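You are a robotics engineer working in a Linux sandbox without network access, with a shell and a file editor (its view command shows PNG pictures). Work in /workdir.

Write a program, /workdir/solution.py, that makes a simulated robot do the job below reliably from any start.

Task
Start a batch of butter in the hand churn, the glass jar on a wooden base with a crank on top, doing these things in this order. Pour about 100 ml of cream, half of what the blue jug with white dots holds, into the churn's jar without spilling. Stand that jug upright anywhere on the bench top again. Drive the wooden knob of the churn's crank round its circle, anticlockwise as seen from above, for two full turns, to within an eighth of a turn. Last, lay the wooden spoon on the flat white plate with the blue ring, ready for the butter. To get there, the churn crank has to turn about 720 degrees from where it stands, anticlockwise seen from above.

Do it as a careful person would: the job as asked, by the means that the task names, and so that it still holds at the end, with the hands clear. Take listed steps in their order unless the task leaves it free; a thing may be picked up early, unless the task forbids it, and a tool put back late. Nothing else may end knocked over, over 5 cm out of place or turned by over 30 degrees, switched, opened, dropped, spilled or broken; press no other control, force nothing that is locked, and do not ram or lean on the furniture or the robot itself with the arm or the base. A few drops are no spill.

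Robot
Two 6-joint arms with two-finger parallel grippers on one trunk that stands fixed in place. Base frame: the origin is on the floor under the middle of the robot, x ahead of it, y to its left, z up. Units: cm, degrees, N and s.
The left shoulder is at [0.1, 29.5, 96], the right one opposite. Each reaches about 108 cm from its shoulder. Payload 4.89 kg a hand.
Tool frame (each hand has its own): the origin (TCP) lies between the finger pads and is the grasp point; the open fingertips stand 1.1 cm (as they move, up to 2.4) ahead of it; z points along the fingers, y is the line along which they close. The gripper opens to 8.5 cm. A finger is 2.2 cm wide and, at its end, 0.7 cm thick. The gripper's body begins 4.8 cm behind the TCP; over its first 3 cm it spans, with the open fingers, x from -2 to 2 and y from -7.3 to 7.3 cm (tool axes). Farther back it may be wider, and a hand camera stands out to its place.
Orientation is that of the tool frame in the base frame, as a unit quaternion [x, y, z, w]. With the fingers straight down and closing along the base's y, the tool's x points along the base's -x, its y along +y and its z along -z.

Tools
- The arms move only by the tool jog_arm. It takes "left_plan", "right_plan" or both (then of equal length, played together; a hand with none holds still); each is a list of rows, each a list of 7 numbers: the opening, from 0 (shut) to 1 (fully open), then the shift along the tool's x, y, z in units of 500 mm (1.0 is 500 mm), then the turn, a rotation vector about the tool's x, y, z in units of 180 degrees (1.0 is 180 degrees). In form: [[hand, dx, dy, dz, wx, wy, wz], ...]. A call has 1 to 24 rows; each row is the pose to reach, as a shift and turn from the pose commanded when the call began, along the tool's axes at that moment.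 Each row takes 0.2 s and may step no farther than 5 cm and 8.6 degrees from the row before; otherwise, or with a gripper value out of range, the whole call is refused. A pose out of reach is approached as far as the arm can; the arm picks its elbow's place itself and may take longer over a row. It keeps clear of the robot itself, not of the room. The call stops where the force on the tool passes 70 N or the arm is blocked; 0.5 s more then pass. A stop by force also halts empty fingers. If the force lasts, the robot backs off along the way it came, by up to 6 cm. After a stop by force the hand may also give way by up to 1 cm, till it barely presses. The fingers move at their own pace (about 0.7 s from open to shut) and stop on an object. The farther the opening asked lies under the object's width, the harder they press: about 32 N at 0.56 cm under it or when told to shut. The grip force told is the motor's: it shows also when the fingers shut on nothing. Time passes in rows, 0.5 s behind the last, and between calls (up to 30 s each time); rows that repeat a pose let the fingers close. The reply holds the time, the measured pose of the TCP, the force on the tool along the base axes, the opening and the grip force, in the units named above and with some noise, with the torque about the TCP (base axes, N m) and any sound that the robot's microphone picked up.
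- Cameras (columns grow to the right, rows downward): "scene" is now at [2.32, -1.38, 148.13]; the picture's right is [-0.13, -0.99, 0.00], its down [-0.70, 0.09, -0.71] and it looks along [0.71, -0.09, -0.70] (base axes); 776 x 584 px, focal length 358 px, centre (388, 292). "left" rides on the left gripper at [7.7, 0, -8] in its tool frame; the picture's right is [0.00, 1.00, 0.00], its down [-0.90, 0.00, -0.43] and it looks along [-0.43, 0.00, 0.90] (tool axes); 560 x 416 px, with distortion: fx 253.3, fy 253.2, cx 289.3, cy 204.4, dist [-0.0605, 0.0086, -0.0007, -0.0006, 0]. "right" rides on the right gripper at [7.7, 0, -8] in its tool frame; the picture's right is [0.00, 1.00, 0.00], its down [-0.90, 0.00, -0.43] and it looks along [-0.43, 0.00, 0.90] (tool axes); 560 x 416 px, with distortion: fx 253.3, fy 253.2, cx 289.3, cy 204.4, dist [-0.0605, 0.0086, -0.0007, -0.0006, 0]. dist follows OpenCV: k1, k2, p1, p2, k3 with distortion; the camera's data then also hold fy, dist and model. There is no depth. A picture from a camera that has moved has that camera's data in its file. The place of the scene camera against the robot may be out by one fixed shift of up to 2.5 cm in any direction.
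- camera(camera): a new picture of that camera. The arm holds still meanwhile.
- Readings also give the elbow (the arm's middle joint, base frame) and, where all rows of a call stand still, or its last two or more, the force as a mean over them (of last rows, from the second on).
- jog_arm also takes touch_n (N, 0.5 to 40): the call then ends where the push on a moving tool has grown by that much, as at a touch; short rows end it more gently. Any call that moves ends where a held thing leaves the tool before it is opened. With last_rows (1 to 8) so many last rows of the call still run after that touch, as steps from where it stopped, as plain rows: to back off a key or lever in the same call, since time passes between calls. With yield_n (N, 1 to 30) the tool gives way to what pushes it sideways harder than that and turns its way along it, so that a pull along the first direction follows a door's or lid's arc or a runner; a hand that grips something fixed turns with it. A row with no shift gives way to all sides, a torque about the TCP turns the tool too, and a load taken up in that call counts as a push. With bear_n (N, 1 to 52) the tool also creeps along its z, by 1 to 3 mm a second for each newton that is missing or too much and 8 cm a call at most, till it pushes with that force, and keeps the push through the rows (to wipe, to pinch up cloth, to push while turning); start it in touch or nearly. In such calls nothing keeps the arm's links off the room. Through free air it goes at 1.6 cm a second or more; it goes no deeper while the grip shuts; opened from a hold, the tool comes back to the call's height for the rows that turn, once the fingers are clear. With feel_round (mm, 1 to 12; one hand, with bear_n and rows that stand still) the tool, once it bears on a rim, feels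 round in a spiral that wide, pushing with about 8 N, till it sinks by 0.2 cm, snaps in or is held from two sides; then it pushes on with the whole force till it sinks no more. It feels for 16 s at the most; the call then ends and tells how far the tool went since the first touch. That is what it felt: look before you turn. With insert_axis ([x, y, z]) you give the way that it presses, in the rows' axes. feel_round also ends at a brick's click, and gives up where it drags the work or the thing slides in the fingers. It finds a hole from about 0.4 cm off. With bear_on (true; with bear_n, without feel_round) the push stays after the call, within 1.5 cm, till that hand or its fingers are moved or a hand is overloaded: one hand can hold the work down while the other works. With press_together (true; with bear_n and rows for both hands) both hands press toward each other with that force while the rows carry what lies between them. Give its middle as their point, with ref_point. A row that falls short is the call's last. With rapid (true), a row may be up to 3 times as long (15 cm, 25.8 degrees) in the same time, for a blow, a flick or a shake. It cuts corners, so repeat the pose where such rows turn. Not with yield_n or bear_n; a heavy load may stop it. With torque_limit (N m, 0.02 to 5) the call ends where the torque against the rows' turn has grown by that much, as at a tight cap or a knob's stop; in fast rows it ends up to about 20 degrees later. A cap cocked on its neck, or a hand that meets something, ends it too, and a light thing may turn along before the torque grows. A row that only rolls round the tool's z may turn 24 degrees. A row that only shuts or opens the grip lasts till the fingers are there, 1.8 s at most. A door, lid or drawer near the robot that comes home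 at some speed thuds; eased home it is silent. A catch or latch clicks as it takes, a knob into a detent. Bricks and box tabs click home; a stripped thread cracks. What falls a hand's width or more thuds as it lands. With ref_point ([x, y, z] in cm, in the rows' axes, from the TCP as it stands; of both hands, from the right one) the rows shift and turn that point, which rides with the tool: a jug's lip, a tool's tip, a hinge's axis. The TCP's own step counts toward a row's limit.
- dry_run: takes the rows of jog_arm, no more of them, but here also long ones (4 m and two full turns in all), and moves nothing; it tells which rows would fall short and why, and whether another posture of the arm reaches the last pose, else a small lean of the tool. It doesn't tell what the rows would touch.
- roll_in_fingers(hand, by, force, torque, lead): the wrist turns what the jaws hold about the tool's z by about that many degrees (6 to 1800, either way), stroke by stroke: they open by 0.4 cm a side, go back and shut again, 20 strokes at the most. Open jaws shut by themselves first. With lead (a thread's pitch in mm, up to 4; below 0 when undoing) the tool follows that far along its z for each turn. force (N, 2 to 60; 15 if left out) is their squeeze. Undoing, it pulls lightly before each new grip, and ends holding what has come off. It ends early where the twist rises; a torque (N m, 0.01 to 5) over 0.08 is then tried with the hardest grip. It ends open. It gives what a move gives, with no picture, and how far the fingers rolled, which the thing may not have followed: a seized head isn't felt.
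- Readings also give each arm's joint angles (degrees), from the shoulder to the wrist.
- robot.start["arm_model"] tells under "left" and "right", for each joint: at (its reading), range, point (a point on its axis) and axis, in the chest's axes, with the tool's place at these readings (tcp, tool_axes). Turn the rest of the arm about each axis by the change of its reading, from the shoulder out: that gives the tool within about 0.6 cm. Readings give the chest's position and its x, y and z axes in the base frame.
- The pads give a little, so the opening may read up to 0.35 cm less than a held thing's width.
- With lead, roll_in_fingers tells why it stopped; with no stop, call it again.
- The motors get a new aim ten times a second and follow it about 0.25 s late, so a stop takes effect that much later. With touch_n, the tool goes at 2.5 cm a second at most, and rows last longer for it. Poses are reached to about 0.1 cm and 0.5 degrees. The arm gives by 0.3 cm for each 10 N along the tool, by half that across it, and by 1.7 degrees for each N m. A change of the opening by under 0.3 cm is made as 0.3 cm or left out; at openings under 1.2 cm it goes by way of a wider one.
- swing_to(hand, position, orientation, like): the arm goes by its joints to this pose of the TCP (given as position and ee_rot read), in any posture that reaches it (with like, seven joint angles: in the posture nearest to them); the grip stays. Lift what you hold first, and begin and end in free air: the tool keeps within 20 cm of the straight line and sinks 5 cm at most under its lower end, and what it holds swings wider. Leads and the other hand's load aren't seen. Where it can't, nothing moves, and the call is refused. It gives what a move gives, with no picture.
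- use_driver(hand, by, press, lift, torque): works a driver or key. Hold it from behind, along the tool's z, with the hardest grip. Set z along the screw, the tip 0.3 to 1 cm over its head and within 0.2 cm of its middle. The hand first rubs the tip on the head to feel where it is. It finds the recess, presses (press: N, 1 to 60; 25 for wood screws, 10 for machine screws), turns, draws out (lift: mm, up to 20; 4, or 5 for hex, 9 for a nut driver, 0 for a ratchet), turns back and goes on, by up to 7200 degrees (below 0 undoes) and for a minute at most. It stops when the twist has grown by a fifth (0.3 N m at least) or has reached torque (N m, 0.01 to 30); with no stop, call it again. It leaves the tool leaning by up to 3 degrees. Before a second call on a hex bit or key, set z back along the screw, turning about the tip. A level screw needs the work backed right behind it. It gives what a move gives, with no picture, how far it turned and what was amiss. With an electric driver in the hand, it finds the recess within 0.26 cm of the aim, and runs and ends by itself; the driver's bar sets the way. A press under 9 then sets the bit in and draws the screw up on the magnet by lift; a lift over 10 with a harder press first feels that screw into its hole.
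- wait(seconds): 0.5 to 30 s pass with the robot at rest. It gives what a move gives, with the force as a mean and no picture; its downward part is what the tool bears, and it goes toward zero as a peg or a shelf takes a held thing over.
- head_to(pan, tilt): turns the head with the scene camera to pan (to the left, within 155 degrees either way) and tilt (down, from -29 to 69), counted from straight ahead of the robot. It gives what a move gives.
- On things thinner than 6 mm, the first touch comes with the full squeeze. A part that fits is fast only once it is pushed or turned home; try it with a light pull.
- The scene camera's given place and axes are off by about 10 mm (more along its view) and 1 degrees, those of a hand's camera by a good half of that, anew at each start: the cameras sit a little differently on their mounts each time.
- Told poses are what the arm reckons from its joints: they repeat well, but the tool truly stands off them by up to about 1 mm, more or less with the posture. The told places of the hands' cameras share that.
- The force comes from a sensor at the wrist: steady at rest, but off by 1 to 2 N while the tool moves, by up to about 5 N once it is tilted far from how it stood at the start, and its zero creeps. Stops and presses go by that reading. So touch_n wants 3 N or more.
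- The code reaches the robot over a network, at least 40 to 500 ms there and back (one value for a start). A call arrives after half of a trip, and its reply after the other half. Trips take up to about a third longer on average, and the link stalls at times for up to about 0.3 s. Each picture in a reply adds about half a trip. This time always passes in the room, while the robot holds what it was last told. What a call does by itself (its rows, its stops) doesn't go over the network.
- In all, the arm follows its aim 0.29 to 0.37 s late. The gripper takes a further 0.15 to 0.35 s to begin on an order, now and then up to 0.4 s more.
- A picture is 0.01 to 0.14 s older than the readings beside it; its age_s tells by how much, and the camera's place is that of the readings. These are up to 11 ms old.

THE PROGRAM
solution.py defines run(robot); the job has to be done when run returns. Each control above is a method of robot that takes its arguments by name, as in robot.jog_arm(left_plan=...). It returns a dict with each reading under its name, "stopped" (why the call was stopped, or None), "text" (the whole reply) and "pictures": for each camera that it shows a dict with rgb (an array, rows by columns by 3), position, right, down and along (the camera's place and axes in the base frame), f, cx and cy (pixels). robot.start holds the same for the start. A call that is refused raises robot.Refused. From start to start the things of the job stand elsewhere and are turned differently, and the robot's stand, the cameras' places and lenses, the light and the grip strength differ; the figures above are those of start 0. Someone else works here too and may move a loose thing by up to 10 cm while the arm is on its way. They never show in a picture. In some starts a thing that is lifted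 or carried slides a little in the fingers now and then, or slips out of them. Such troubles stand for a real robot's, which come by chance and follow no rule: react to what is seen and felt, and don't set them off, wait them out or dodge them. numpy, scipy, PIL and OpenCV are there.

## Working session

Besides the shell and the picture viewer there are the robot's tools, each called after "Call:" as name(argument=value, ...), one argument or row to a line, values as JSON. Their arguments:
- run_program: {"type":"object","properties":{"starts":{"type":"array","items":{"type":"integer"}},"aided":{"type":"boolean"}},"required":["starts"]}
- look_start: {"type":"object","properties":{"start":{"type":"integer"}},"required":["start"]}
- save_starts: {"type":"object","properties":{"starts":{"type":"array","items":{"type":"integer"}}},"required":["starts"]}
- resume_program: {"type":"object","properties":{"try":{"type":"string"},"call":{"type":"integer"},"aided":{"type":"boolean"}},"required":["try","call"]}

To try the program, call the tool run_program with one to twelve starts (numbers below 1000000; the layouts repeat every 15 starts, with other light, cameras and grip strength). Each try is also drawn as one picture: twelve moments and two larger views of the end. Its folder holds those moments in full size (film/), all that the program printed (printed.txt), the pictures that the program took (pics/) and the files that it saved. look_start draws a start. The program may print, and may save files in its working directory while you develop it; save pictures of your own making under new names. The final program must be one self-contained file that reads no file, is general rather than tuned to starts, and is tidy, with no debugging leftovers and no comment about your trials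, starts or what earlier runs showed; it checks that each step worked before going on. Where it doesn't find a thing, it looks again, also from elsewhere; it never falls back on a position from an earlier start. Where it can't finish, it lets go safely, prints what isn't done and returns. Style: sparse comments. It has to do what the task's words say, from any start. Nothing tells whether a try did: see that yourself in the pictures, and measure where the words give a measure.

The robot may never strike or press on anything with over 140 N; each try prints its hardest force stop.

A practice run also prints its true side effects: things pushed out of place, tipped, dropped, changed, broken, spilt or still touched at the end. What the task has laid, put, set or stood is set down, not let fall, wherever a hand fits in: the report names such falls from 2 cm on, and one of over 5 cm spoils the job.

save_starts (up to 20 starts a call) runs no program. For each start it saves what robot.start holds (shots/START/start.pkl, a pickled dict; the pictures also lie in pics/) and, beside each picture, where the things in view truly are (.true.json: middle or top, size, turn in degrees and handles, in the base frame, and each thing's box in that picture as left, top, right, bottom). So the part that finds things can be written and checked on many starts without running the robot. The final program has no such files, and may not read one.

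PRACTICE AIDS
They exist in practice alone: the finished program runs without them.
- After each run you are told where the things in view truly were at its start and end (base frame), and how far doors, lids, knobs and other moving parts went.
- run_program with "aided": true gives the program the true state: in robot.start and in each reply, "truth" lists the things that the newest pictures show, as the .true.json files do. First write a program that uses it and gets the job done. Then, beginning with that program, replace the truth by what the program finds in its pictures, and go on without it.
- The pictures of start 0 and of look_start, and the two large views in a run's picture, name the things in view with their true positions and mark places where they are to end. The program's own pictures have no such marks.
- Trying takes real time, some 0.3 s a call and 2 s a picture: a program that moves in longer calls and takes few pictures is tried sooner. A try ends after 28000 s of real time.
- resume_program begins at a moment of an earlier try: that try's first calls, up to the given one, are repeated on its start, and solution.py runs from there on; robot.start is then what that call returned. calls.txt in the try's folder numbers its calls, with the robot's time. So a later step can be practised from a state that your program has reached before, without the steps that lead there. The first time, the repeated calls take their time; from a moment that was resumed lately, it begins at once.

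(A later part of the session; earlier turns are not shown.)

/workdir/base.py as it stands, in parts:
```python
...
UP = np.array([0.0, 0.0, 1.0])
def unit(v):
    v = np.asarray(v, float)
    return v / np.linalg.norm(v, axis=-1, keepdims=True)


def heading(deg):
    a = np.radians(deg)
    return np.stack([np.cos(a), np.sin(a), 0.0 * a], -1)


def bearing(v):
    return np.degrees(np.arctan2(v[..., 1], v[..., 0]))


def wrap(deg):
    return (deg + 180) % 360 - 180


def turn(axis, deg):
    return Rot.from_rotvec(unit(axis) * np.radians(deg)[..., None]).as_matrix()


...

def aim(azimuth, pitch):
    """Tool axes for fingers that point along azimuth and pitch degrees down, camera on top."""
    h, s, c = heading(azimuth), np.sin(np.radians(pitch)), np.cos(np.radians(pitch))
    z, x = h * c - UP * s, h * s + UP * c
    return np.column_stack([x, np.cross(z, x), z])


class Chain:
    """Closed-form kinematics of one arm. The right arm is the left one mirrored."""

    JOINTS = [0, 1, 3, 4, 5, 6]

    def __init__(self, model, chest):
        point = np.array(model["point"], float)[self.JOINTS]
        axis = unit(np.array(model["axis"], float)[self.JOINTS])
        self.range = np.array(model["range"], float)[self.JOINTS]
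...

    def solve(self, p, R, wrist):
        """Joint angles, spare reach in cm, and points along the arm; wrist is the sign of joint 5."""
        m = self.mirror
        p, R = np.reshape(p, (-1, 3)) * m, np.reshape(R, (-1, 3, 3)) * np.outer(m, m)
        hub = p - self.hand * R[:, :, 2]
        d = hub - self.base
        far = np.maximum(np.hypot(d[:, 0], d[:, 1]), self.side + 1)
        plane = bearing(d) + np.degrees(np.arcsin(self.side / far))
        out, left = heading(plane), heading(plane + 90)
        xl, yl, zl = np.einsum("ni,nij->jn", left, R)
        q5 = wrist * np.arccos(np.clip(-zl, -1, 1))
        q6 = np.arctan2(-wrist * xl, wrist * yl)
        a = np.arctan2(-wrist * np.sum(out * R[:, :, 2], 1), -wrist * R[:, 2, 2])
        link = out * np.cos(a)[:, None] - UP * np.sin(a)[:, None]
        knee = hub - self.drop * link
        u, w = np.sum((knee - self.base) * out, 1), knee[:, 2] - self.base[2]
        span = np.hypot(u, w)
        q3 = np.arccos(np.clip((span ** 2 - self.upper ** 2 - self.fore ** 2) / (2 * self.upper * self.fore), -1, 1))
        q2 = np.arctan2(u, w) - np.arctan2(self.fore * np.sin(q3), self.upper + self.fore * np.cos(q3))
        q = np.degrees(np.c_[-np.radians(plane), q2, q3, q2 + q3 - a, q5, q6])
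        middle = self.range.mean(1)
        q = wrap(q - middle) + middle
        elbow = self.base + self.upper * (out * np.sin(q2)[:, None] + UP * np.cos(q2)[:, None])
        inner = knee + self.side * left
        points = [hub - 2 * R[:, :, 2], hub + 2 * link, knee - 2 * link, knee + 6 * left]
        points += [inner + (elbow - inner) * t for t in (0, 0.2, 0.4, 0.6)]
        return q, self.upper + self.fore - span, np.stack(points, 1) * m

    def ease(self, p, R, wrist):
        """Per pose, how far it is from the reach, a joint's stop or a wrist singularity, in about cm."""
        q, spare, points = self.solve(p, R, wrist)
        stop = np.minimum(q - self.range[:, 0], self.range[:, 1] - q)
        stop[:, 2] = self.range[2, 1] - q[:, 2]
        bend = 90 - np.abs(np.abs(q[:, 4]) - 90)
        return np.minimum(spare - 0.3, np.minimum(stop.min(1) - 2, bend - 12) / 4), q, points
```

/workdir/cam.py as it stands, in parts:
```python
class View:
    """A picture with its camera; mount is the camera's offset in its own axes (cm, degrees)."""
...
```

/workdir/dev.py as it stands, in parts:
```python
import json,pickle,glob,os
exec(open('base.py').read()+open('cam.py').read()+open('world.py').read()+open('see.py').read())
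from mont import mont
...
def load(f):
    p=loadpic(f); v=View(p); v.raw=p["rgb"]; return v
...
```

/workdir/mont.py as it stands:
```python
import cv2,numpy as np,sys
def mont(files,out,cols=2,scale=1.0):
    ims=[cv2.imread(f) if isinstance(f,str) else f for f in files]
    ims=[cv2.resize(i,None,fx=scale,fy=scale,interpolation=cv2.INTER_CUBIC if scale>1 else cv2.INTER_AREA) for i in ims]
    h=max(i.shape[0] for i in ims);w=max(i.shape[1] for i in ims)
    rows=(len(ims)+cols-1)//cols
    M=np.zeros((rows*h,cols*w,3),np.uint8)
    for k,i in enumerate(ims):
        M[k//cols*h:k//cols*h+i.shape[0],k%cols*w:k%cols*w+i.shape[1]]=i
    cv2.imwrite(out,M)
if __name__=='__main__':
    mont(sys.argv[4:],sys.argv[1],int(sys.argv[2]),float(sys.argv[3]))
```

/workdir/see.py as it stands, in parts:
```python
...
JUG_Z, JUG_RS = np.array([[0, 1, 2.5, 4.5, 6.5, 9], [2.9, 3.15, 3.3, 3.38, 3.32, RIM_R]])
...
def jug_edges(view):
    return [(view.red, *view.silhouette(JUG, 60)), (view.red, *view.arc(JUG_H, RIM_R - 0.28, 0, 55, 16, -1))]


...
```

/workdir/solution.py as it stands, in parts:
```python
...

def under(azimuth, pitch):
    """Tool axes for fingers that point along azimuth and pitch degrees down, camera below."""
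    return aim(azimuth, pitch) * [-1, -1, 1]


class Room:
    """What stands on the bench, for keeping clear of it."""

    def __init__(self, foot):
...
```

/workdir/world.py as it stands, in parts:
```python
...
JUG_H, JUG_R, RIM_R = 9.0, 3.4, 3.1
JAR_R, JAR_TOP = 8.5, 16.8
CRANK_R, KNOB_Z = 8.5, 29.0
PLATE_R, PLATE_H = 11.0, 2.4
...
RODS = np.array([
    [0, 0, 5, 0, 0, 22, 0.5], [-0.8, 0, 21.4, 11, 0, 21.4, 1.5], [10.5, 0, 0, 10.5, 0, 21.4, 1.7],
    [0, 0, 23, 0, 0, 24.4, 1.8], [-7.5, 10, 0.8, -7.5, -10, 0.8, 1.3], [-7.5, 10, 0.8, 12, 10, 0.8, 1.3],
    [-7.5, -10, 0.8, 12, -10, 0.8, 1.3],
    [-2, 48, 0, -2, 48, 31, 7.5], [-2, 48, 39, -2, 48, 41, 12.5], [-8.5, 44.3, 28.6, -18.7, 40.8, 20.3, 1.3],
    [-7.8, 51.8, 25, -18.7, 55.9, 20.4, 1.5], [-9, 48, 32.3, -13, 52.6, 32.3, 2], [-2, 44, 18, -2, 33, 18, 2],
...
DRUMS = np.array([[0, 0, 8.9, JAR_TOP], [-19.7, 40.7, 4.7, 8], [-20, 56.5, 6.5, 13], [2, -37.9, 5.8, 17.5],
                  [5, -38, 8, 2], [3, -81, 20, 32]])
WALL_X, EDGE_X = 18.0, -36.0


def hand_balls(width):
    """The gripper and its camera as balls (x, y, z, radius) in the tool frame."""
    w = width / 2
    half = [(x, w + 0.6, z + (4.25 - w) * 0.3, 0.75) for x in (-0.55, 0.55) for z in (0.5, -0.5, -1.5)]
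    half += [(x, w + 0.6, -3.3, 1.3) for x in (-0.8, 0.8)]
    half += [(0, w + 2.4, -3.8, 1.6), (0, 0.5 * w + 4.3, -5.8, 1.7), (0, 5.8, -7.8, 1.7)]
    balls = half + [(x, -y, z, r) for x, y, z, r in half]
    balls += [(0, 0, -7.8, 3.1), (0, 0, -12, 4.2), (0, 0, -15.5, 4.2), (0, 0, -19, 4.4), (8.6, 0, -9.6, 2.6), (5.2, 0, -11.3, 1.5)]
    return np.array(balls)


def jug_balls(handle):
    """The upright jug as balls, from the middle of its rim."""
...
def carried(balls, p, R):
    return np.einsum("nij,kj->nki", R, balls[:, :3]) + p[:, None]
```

View /workdir/v/a.png

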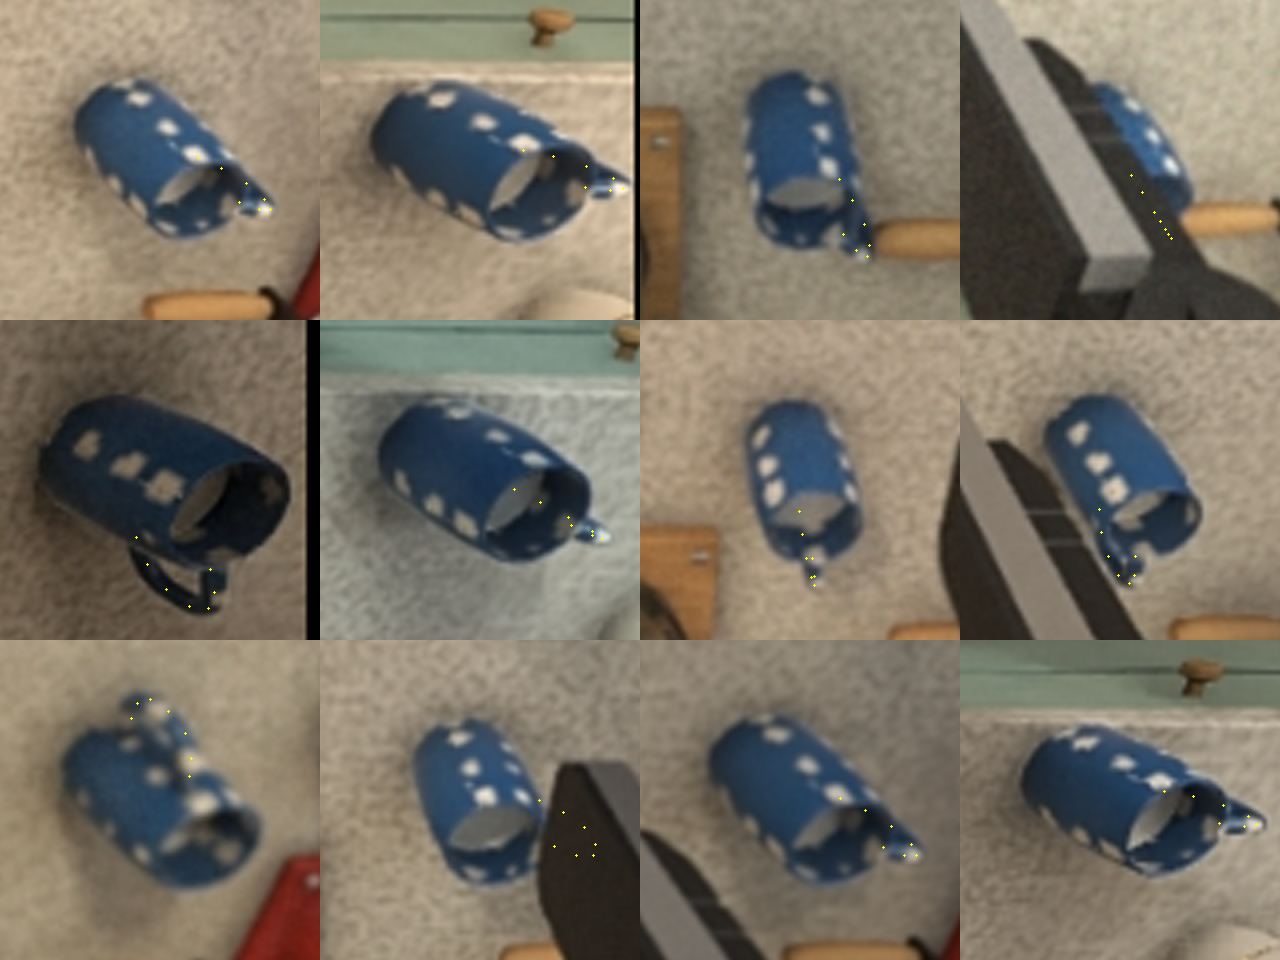

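```bash
cd /workdir && cat > arm.py <<'E'


class Failed(Exception):
    pass


class Room:
    """What stands on the bench, for keeping clear of it."""

    def __init__(self, foot, angle):
        self.foot, self.axes = foot, turn(UP, angle)
        self.crank = None
        self.loose = {}

    def local(self, points):
        return (points - self.foot) @ self.axes

    def knob(self, angle):
        return self.foot + CRANK_R * heading(angle) + KNOB_Z * UP

    def gaps(self, points, radii, skip=()):
        rods, drums = [RODS], [DRUMS]
        if self.crank is None:
            drums.append([[0, 0, CRANK_R + 1.5, KNOB_Z + 3.3]])
        else:
            kx, ky, _ = self.local(self.knob(self.crank))
            rods.append([[0, 0, 24.3, kx, ky, 24.3, 1.2]] + ("knob" not in skip) * [[kx, ky, 26, kx, ky, 31.3, 1.4]])
        for name, (at, angle) in self.loose.items():
            at, d = self.local(at), heading(angle) @ self.axes
            if name in skip:
                continue
            if name == "jug":
                drums.append([[at[0], at[1], JUG_R, JUG_H]])
                rods += [[[*(at + UP * z), *(at + UP * z + 7.5 * d), 1.1]] for z in (4, 7.3)]
            elif name == "plate":
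                drums.append([[at[0], at[1], PLATE_R, PLATE_H]])
            else:
                rods.append([[*(at - 12.5 * d), *(at + 12.5 * d), 0.8], [*(at + 9 * d - UP), *(at + 11 * d - UP), 2.2]])
        x = self.local(points)
        gap = np.minimum(gaps(x, radii, np.vstack(rods), np.vstack(drums)), WALL_X - x[..., 0] - radii)
        return gap if "bench" in skip else np.minimum(gap, x[..., 2] - radii)


def paced(length):
    """Places along a path of this length, at most 1 apart and with soft ends, for each call."""
    calls = int(length // 22) + 1
    rows = int(np.ceil(length / calls + 1e-9)) + 2
    speed = np.minimum(np.minimum(np.arange(1, rows + 1), np.arange(rows, 0, -1)), 3)
    return [(k + np.cumsum(speed) / speed.sum()) * length / calls for k in range(calls)]


def through(stations, step, swing):
    """Rows (x, y, z, azimuth, pitch) along the lines between stations, for each call."""
    d = np.diff(stations, axis=0)
    run = np.r_[0, np.cumsum(np.maximum(np.linalg.norm(d[:, :3], axis=1) / step, np.hypot(d[:, 3], d[:, 4]) / swing) + 1e-6)]
    return [np.stack([np.interp(s, run, k) for k in np.transpose(stations)], 1) for s in paced(run[-1])]


def poses(rows):
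    rows = np.asarray(rows, float)
    return rows[..., :3], under(rows[..., 3], rows[..., 4])


class Arm:
    """One arm. A station is (x, y, z, azimuth, pitch) of its tool."""

    def __init__(self, robot, side):
        self.robot, self.side = robot, side
        self.chain = Chain(robot.start["arm_model"][side], np.array(robot.start["chest position"]))
        self.shoulder = self.chain.base * self.chain.mirror
        self.take(robot.start)
        self.opening = min(1.0, self.width / 8.5)
        self.load = np.zeros((0, 4))
        self.mount = np.zeros(6)

    def take(self, reply):
        s = self.side
        self.stopped = reply.get("stopped")
        self.p = np.array(reply[s + "_position"], float)
        self.R = Rot.from_quat(reply[s + "_ee_rot"]).as_matrix()
        self.width = reply[s + "_grip_width"]
        self.force = np.array(reply.get(s + "_mean force", reply[s + "_force"]), float)

    def unwound(self, azimuth, p):
        """The azimuth as the wrist's last joint counts it."""
        ahead = bearing(p - self.shoulder)
        return ahead + wrap(azimuth - ahead)

    def station(self):
        azimuth = self.unwound(bearing(self.R[:, 1]) - 90, self.p)
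        return np.r_[self.p, azimuth, np.degrees(np.arctan2(-self.R[2, 2], self.R[:, 2] @ heading(azimuth)))]

    def play(self, P, R, base=None, **options):
        """Go through these poses; tell whether the last one was reached. base is the pose last commanded."""
        p0, R0 = base or (self.p, self.R)
        rows = np.c_[np.full(len(P), self.opening), (P - p0) @ R0 / 50, Rot.from_matrix(R0.T @ R).as_rotvec() / np.pi]
        reply = self.robot.jog_arm(**{self.side + "_plan": rows.tolist()}, **options)
        self.take(reply)
        off = np.degrees(Rot.from_matrix(self.R.T @ R[-1]).magnitude())
        if self.stopped or np.linalg.norm(self.p - P[-1]) > 0.5 or off > 1.5: print('  SHORT', self.side, reply['time'], self.stopped, self.p, P[-1], off, self.force)  #DBG
        return not self.stopped and np.linalg.norm(self.p - P[-1]) < 1.0 and off < 3

    def move(self, *stations, step=4.5, swing=7.0, **options):
        """Go along straight lines through the stations; tell whether the last one was reached."""
        for rows in through([self.station(), *stations], step, swing):
            P, R = poses(rows)
            lean = Rot.from_matrix(poses(self.station())[1].T @ self.R).as_rotvec()
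            fade = np.clip(1 - np.arange(1, len(P) + 1) / max(np.linalg.norm(lean) / 0.02, 1), 0, 1)
            if not self.play(P, R @ Rot.from_rotvec(fade[:, None] * lean).as_matrix(), **options):
                return False
        return True

    def shift(self, by, **options):
        return self.move(self.station() + np.r_[by, 0, 0], **options)

    def grip(self, opening):
        self.opening = opening
        self.play(np.array([self.p] * 2), np.array([self.R] * 2))

    def look(self):
        return View(self.robot.camera(camera=self.side)["pictures"][self.side], self.mount)

    def margins(self, room, P, R, balls, skip=()):
        """Least gap to the room and least ease of the arm along these poses."""
        ease, q, links = self.chain.ease(P, R)
        if len(q) > 1 and np.abs(np.diff(q, axis=0)).max() > 120:
            return -9.0, -9.0
        gap = min(room.gaps(carried(balls, P, R), balls[:, 3], skip).min(), room.gaps(links, 6.0).min())
        return gap, ease.min()

    def route(self, room, start, goal, balls, skip=()):
        """Stations that lead from start to goal clear of the room, or None."""
        ends = [self.margins(room, *poses([s]), balls, skip) for s in (start, goal)]
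        want, need = np.minimum(np.min(ends, 0) - 0.25, (2.5, 0))
        ways = [[goal]]
        for back in (0, 12, 25):
            for z in max(start[2], goal[2]) + np.array([0, 4, 9, 15, 22, 30]):
                a, b = (np.r_[s[:2] - back * unit(s[:2] - self.shoulder[:2]), z, s[3:]] for s in (start, goal))
                flat = np.r_[0, 0, 0, 0, -back]
                ways += [[a, goal], [b, goal], [a, b, goal], [a + flat, b + flat, goal]]
        ways.sort(key=lambda way: np.linalg.norm(np.diff([start, *way], axis=0) * [1, 1, 1, 0.3, 0.3], axis=1).sum())
        best = (min(want, 0.8), None)
        for way in ways:
            gap, ease = self.margins(room, *poses(np.vstack(through([start, *way], 2.0, 6.0))), balls, skip)
            if ease >= need and gap >= want:
                return way
            if ease >= need and gap > best[0]:
                best = (gap, way)
        return best[1]

    def go(self, room, goal, skip=(), **pace):
        """Go to a station by a free way, also after a stop."""
        for _ in range(3):
            way = self.route(room, self.station(), goal, np.vstack([hand_balls(self.width), self.load]), skip)
            if way is None:
                return False
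            if self.move(*way, **pace):
                return True
            if len(self.load) and self.stopped:
                return False
            self.shift(2 * UP)
        return False

    def viewpoints(self, room, target, elevation, distance):
        """Stations from which the camera sees the target ahead of the fingers, the most natural first."""
        ahead = bearing(target - self.shoulder)
        for lower, farther in ((0, 0), (0, 5), (6, 0), (6, 8), (14, 8)):
            for azimuth in ahead + np.array([0, -15, 15, -30, 30, -50, 50]):
                slope = elevation - lower
                eye = target - under(azimuth, slope)[:, 2] * (distance + farther)
                station = np.r_[eye - under(azimuth, slope + 20) @ EYE, azimuth, slope + 20]
                gap, ease = self.margins(room, *poses([station]), np.vstack([hand_balls(self.width), self.load]))
                if gap > 2.5 and ease > 1:
                    yield station
E
python - <<'E'
s=open('/workdir/base.py').read()
i=s.index('def aim('); j=s.index('class Chain')
s=s[:i]+'''def under(azimuth, pitch):
    """Tool axes for fingers that point along azimuth and pitch degrees down, with the camera below."""
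    h, a = heading(azimuth), np.radians(pitch)[..., None]
    x, z = -h * np.sin(a) - UP * np.cos(a), h * np.cos(a) - UP * np.sin(a)
    return np.stack([x, np.cross(z, x), z], -1)


'''+s[j:]
s=s.replace('def solve(self, p, R, wrist):','def solve(self, p, R):').replace('"""Joint angles, spare reach in cm, and points along the arm; wrist is the sign of joint 5."""','"""Joint angles, spare reach in cm, and points along the arm."""')
s=s.replace('q5 = wrist * np.arccos','q5 = np.arccos').replace('np.arctan2(-wrist * xl, wrist * yl)','np.arctan2(-xl, yl)').replace('np.arctan2(-wrist * np.sum(out * R[:, :, 2], 1), -wrist * R[:, 2, 2])','np.arctan2(-np.sum(out * R[:, :, 2], 1), -R[:, 2, 2])')
s=s.replace('def ease(self, p, R, wrist):','def ease(self, p, R):').replace('self.solve(p, R, wrist)','self.solve(p, R)').replace('np.abs(np.abs(q[:, 4]) - 90)','np.abs(q[:, 4] - 90)')
open('/workdir/base.py','w').write(s)
s=open('/workdir/world.py').read()
s=s.replace('WALL_X, EDGE_X = 18.0, -36.0\n','WALL_X, EDGE_X = 18.0, -36.0\nEYE = np.array([7.7, 0, -8.0])\n')
s=s.replace('''    half = [(x, w + 0.6, z + (4.25 - w) * 0.3, 0.75) for''','''    half = [(x, w + 0.6, z + tip(width) - 1.1, 0.75) for''')
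s=s.replace('''def hand_balls(''','''def tip(width):
    """How far the fingertips stand ahead of the TCP."""
    return 2.4 - 1.3 * (min(width, 8.5) / 8.5) ** 2.4


def hand_balls(''')
open('/workdir/world.py','w').write(s)
E
cat > pour.py <<'E'


def cream_cells():
    g = np.arange(-3.1, 3.11, 0.2)
    x, y, z = np.meshgrid(g, g, np.arange(0.425, JUG_H, 0.05))
    inside = np.hypot(x, y) < np.interp(z, JUG_Z, JUG_RS) - JUG_WALL
    return x[inside], z[inside], 0.2 * 0.2 * 0.05


def volume(level):
    _, z, cell = cream_cells()
    return cell * np.sum(z < level)


def tilt_for(kept):
    """The tilt at which the jug holds just so many ml."""
    x, z, cell = cream_cells()
    tilts = np.arange(0, 90, 2.0)
    holds = [cell * np.sum((JUG_H - z) > np.tan(np.radians(t)) * (RIM_R - JUG_WALL - x)) for t in tilts]
    return np.interp(-kept, np.negative(holds), tilts)


def jug_load(hold):
    """The held jug as balls in the tool frame. A hold is (the tool's pitch, the rim's middle, the handle's way)."""
    pitch, rim, handle = hold
    balls = jug_balls(handle)
    return np.c_[balls[:, :3] @ under(0, pitch) + rim, balls[:, 3]]


def pour_path(hold, side, azimuth, lip, tilts):
    """Tool poses that tip the jug towards side (from the hand's azimuth) while its foot stays at the height of lip."""
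    pitch, rim, _ = hold
    R0 = under(0, pitch)
    R = turn(UP, azimuth) @ turn(heading(side + 90), tilts) @ R0
    rise = JUG_H * np.cos(np.radians(tilts))
    return lip + UP * rise[:, None] - R @ (rim + heading(side) @ R0 * RIM_R), R


def lip_places(room, way):
    """Places for the lip from which the stream, also where it clings or shoots, falls free into the jar."""
    g = np.arange(-6, 6.1, 1.0)
    spots = np.stack(np.meshgrid(g, g, 0.0), -1).reshape(-1, 3)
    d, across = heading(way), heading(way + 90)
    wet = np.array([-3 * d, 1.2 * across, -1.2 * across, 2.5 * d])
    inside = JAR_R - 0.5 - np.linalg.norm(spots[:, None] + wet, axis=-1).max(1)
    fall = (spots[:, None] + np.outer([0, 1.2, 2.4], d)) @ room.axes
    free = np.hypot(np.minimum(fall[..., 0], 0), fall[..., 1]).min(1) - 1.5
    margin = np.minimum(inside, free + 0.5)
    return room.foot + spots[margin > 0.9], margin[margin > 0.9]


def plan_pour(arm, room, hold, steepest):
    """The best (score, (side, azimuth, lip)) for this hold."""
    hand = hand_balls(2 * JUG_R)
    balls = np.vstack([hand, jug_load(hold)])
    tilts = np.array([1, 0.8, 0.6, 0.3, 0]) * steepest
    fall = np.array([0.5, 1.5, 3, 4.5, 6])
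    options = []
    for side in range(-150, 151, 15):
        P, R = pour_path(hold, side, 0, np.zeros(3), tilts[:3])
        stream = np.outer(0.5 * np.sqrt(fall), heading(side)) - np.outer(fall, UP)
        stream = stream + UP * JUG_H * np.cos(np.radians(tilts[:3, None, None]))
        dry = (np.linalg.norm(carried(hand, P, R)[:, :, None] - stream[:, None], axis=-1) - hand[:, 3, None]).min()
        if dry < 1.0 or abs(wrap(side - hold[2])) < 55:
            continue
        for azimuth in range(-120, 91, 10):
            P, R = pour_path(hold, side, azimuth, np.zeros(3), tilts)
            lips, wet = lip_places(room, azimuth + side)
            clear = np.repeat([1.5, 2.7, 4.0, 5.5], len(lips))
            lips, wet = np.tile(lips, (4, 1)) + UP * (JAR_TOP + clear[:, None]), np.tile(wet, 4)
            ease = arm.chain.ease(lips[:, None] + P, np.tile(R, (len(lips), 1, 1)))[0].reshape(-1, len(P)).min(1)
            score = 0.4 * min(dry, 2) + np.minimum(wet, 2.2) + 0.5 * np.minimum(ease, 2) - 0.25 * clear - 0.001 * abs(azimuth)
            options += [(s, side, azimuth, lip, P, R) for s, lip in zip(score[ease > 0.2], lips[ease > 0.2])]
    best = (-np.inf, None)
    for score, side, azimuth, lip, P, R in sorted(options, key=lambda o: -o[0])[:1500]:
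        if score + 1.5 <= best[0] + 0.05:
            break
        gap, ease = arm.margins(room, P + lip, R, balls, ("jug",))
        if gap > 0.7 and ease > 0 and score + min(gap, 1.5) > best[0]:
            best = (score + min(gap, 1.5), (side, azimuth, lip))
    return best


def way_in(station):
    """The line along which the open hand comes down on the jug, per cm."""
    return np.r_[-under(station[3], (station[4] + 90) / 2)[:, 2], 0, 0]


def plan_grasps(arm, room):
    """Stations for gripping the jug's body clear of its handle, with their scores, the best first."""
    at, handle = room.loose["jug"]
    hand = hand_balls(8.5)
    loop = jug_balls(handle)[-7:] + [*(at + UP * JUG_H), 0]
    found = []
    for pitch in (40, 50, 60, 68):
        for azimuth in range(-90, 91, 10):
            station = grasp_at(at, azimuth, pitch)
            P, R = poses(station + np.outer([0, 2.5, 5, 8, 12], way_in(station)))
            gap, ease = arm.margins(room, P, R, hand, ("jug",))
            near = (np.linalg.norm(carried(hand, P, R)[:, :, None] - loop[:, :3], axis=-1) - hand[:, 3, None] - loop[:, 3]).min()
            if min(gap, near) > 0.5 and ease > 0:
                found.append((min(gap, 2) + min(near, 1.5) + 0.3 * min(ease, 3) - 0.004 * abs(azimuth + 15), station))
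    return sorted(found, key=lambda g: -g[0])


def grasp_at(at, azimuth, pitch):
    return np.r_[at + UP * (JUG_H - 3.1) - 0.4 * np.cos(np.radians(pitch)) * heading(azimuth), azimuth, pitch]


def hold_of(station, at, handle):
    p, R = poses(station)
    return station[4], (at + UP * JUG_H - p) @ R, handle - station[3]
E
sed -i 's/^JUG_H, JUG_R, RIM_R = .*/JUG_H, JUG_R, RIM_R, JUG_WALL = 9.0, 3.4, 3.1, 0.27/' world.py
sed -i 's/RIM_R - 0.28/RIM_R - JUG_WALL/' see.py
sed -i "s/open('see.py').read())/open('see.py').read()+open('arm.py').read()+open('pour.py').read())/" dev.py
cat >> dev.py <<'E'
class Fake:
    def __init__(s,n): s.start=pickle.load(open(f'shots/{n}/start.pkl','rb'))
def truth(s):
    T={}
    for c in ('scene','left','right'): T.update({t['name']:t for t in json.load(open(f'shots/{s}/pics/000_{c}.true.json'))['things']})
    room=Room(np.array([*T['churn jar']['centre'][:2],80.]),0.); room.crank=-90.
    for n,k in (('jug','coffee bean jug'),('plate','plate'),('spoon','butter spoon')):
        t=T[k]; room.loose[n]=(np.array([*t['centre'][:2],80.])-(n=='jug')*2.6*heading(t['yaw']),t['yaw'])
    return room
E
cat > t.py <<'E'
from dev import *
import time
print([ (l,round(volume(l))) for l in (2,3,4,4.87,5.63,7,8,9)], [(k,round(tilt_for(k),1)) for k in (200,160,137,120,100,80,60,40)])
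L=Arm(Fake(0),'left')
for foot in ([83,15],[88,10],[93,5],[93,15]):
  room=Room(np.array([*foot,80.]),0.); room.crank=-90.
  for pitch in (40,50,60,68):
    out=[]
    t=time.time()
    for h in (-150,-45,0,45,150):
        st=grasp_at(np.array([60,20,80.]),0,pitch)
        b=plan_pour(L,room,hold_of(st,np.array([60,20,80.]),h),76)
        out.append(f'{b[0]:.1f} {b[1][:2]} {(b[1][2]-room.foot-UP*JAR_TOP).round(1).tolist()}' if b[1] else 'none')
    print(foot,pitch,f'{(time.time()-t)/5:.1f}s',' | '.join(out))
E
python t.py
```

```text
[(2, 42), (3, 71), (4, 100), (4.87, 125), (5.63, 149), (7, 188), (8, 216), (9, 242)] [(200, np.float64(28.6)), (160, np.float64(45.9)), (137, np.float64(52.7)), (120, np.float64(56.8)), (100, np.float64(61.2)), (80, np.float64(65.6)), (60, np.float64(70.4)), (40, np.float64(75.6))]
[83, 15] 40 0.9s none | none | 3.9 (-60, 10) [-4.0, 0.0, 1.5] | 4.1 (-60, -50) [-2.0, 3.0, 1.5] | none
[83, 15] 50 0.9s 4.1 (-60, -50) [-2.0, 3.0, 1.5] | none | 3.9 (-60, 10) [-4.0, 0.0, 1.5] | 4.1 (-60, -50) [-2.0, 3.0, 1.5] | 4.1 (-60, -50) [-2.0, 3.0, 1.5]
[83, 15] 60 0.7s 4.0 (-30, -80) [-2.0, 3.0, 1.5] | none | 3.5 (-60, -10) [-3.0, 2.0, 1.5] | 4.0 (-45, -60) [-3.0, 3.0, 1.5] | 4.0 (-30, -80) [-2.0, 3.0, 1.5]
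[83, 15] 68 0.7s 3.9 (-45, -50) [-4.0, 2.0, 1.5] | none | none | 4.0 (-45, -60) [-3.0, 3.0, 1.5] | none
[88, 10] 40 0.7s 4.1 (-60, -50) [-2.0, 3.0, 1.5] | none | none | 4.1 (-60, -50) [-2.0, 3.0, 1.5] | 4.1 (-60, -50) [-2.0, 3.0, 1.5]
[88, 10] 50 0.7s 4.1 (-60, -50) [-2.0, 3.0, 1.5] | none | none | 4.2 (-60, -40) [-3.0, 3.0, 1.5] | 4.1 (-60, -50) [-2.0, 3.0, 1.5]
[88, 10] 60 0.7s 4.1 (-30, -70) [-3.0, 3.0, 1.5] | none | 3.4 (-60, -20) [-3.0, 3.0, 1.5] | 4.1 (-60, -40) [-3.0, 3.0, 1.5] | 4.1 (-30, -70) [-3.0, 3.0, 1.5]
[88, 10] 68 0.8s 4.0 (-45, -60) [-3.0, 3.0, 1.5] | none | none | 4.0 (-45, -60) [-3.0, 3.0, 1.5] | 4.0 (-45, -60) [-3.0, 3.0, 1.5]
[93, 5] 40 0.8s 4.1 (-60, -50) [-2.0, 3.0, 1.5] | 3.4 (60, -30) [-4.0, 0.0, 1.5] | 3.7 (-75, 0) [-4.0, 1.0, 2.7] | 4.2 (-60, -40) [-3.0, 3.0, 1.5] | 4.1 (-60, -50) [-2.0, 3.0, 1.5]
[93, 5] 50 0.8s 4.2 (-60, -40) [-3.0, 3.0, 1.5] | none | 3.5 (-60, -20) [-3.0, 2.0, 2.7] | 4.2 (-60, -40) [-3.0, 3.0, 1.5] | 4.2 (-60, -40) [-3.0, 3.0, 1.5]
[93, 5] 60 0.4s 4.1 (-60, -40) [-3.0, 3.0, 1.5] | none | 3.2 (-60, -40) [-1.0, 4.0, 4.0] | 4.1 (-60, -40) [-3.0, 3.0, 1.5] | 4.1 (-60, -40) [-3.0, 3.0, 1.5]
[93, 5] 68 0.5s 4.0 (-45, -60) [-3.0, 3.0, 1.5] | none | 2.5 (-60, -50) [-2.0, 4.0, 4.0] | 4.0 (-45, -60) [-3.0, 3.0, 1.5] | 4.0 (-45, -60) [-3.0, 3.0, 1.5]
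[93, 15] 40 0.7s 4.1 (-60, -50) [-2.0, 3.0, 1.5] | 3.8 (60, -30) [-4.0, 1.0, 1.5] | none | 4.2 (-60, -40) [-3.0, 3.0, 1.5] | 4.1 (-60, -50) [-2.0, 3.0, 1.5]
[93, 15] 50 0.7s 4.1 (-60, -50) [-2.0, 3.0, 1.5] | none | 3.6 (-75, 0) [-4.0, 1.0, 2.7] | 4.2 (-60, -40) [-3.0, 3.0, 1.5] | 4.1 (-60, -50) [-2.0, 3.0, 1.5]
[93, 15] 60 0.7s 4.1 (-30, -70) [-3.0, 3.0, 1.5] | none | 3.6 (-60, -20) [-3.0, 3.0, 2.7] | 4.1 (-60, -40) [-3.0, 3.0, 1.5] | 4.1 (-30, -70) [-3.0, 3.0, 1.5]
[93, 15] 68 0.7s 4.0 (-45, -60) [-3.0, 3.0, 1.5] | none | none | 4.0 (-45, -60) [-3.0, 3.0, 1.5] | 4.0 (-45, -60) [-3.0, 3.0, 1.5]
```

```bash
cd /workdir && python - <<'E'
s=open('/workdir/pour.py').read()
s=s.replace('hold[2])) < 55','hold[2])) < 45').replace('range(-150, 151, 15)','range(-90, 91, 15)')
s=s.replace('''                found.append((min(gap, 2) + min(near, 1.5) + 0.3 * min(ease, 3) - 0.004 * abs(azimuth + 15), station))
''','''                in_way = np.clip((80 - abs(wrap(handle - azimuth + 55))) / 30, 0, 1.5)
                found.append((min(gap, 2) + min(near, 1.5) + 0.3 * min(ease, 3) - 0.004 * abs(azimuth + 15) - in_way, station))
''')
s+='''

def plan_jug(arm, room, steepest):
    """The station of a grip from which the jug can be poured into the jar, or None."""
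    best = (-np.inf, None)
    for k, (score, station) in enumerate(plan_grasps(arm, room)[:25]):
        if score + 4.0 < best[0] + 0.05 * k:
            break
        score += plan_pour(arm, room, hold_of(station, *room.loose["jug"]), steepest)[0]
        if score > best[0]:
            best = (score, station)
    return best[1]
'''
open('/workdir/pour.py','w').write(s)
E
cat > t.py <<'E'
from dev import *
import time
for s in range(15):
    L=Arm(Fake(s),'left'); room=truth(s); t=time.time()
    st=plan_jug(L,room,76); t=time.time()-t
    at,h=room.loose['jug']
    if st is None: print(s,'none',at,h); continue
    b=plan_pour(L,room,hold_of(st,at,h),76)
    g=[g[0] for g in plan_grasps(L,room) if (g[1]==st).all()][0]
    print(s,f'{t:.1f}s',at[:2],h,'grasp',st[3:],round(g,1),'rel',wrap(h-st[3]),f'{b[0]:.1f} {b[1][:2]} {(b[1][2]-room.foot-UP*JAR_TOP).round(1).tolist()}')
rng=np.random.default_rng(0); bad=0;n=0
while n<60:
    s=rng.integers(15); L=Arm(Fake(s),'left'); room=truth(s)
    at,h=room.loose['jug']; at=at+heading(rng.uniform(0,360))*rng.uniform(0,10); h=rng.uniform(-180,180)
    b=jug_balls(h); 
    if room.gaps(b[:,:3]+at+UP*9,b[:,3],('jug','bench')).min()<1.5 or at[0]<room.foot[0]-33: continue
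    n+=1; room.loose['jug']=(at,h); t=time.time(); st=plan_jug(L,room,76); t=time.time()-t
    if st is None or t>4: print(s,'none' if st is None else 'slow',f'{t:.1f}',at-room.foot,room.foot,round(h),[(g[1][3:].tolist()) for g in plan_grasps(L,room)][:6])
E
python t.py
```

```text
0 0.5s [81.16 27.9 ] 155.0 grasp [-20.  68.] 4.4 rel 175.0 4.0 (-45, -60) [-3.0, 3.0, 1.5]
1 1.0s [67.45 30.04] 71.0 grasp [20. 40.] 4.3 rel 51.0 4.1 (-60, -50) [-2.0, 3.0, 1.5]
2 1.1s [57.72 23.11] 86.0 grasp [40. 40.] 4.2 rel 46.0 4.2 (-60, -40) [-3.0, 3.0, 1.5]
3 1.0s [83.32 34.64] -141.0 grasp [30. 68.] 4.2 rel -171.0 4.0 (-45, -60) [-3.0, 3.0, 1.5]
4 1.0s [53.37 39.91] 85.0 grasp [40. 40.] 4.2 rel 45.0 4.1 (-60, -50) [-2.0, 3.0, 1.5]
5 0.9s [84.1  23.37] 36.0 grasp [-10.  40.] 4.4 rel 46.0 4.2 (-60, -40) [-3.0, 3.0, 1.5]
6 1.0s [55.   30.78] 28.0 grasp [-20.  50.] 4.4 rel 48.0 4.1 (-60, -50) [-2.0, 3.0, 1.5]
7 0.5s [74.58 35.99] -67.0 grasp [90. 68.] 4.0 rel -157.0 4.0 (-45, -60) [-3.0, 3.0, 1.5]
8 1.1s [72.5  37.67] 144.0 grasp [-20.  68.] 4.4 rel 164.0 4.0 (-45, -60) [-3.0, 3.0, 1.5]
9 0.5s [84.5  34.43] -144.0 grasp [10. 68.] 4.3 rel -154.0 4.0 (-45, -60) [-3.0, 3.0, 1.5]
10 1.1s [52.47 40.19] -130.0 grasp [30. 68.] 4.2 rel -160.0 4.0 (-45, -60) [-3.0, 3.0, 1.5]
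11 1.0s [53.67 34.77] 69.0 grasp [20. 40.] 4.3 rel 49.0 4.1 (-60, -50) [-2.0, 3.0, 1.5]
12 1.1s [66.65  4.9 ] -169.0 grasp [-10.  68.] 4.4 rel -159.0 4.0 (-45, -60) [-3.0, 3.0, 1.5]
13 1.0s [75.44 25.45] 10.0 grasp [-20.  40.] 4.4 rel 30.0 4.2 (-60, -40) [-3.0, 3.0, 1.5]
14 0.9s [71.49 29.42] -157.0 grasp [ 0. 68.] 4.3 rel -157.0 4.0 (-45, -60) [-3.0, 3.0, 1.5]
```

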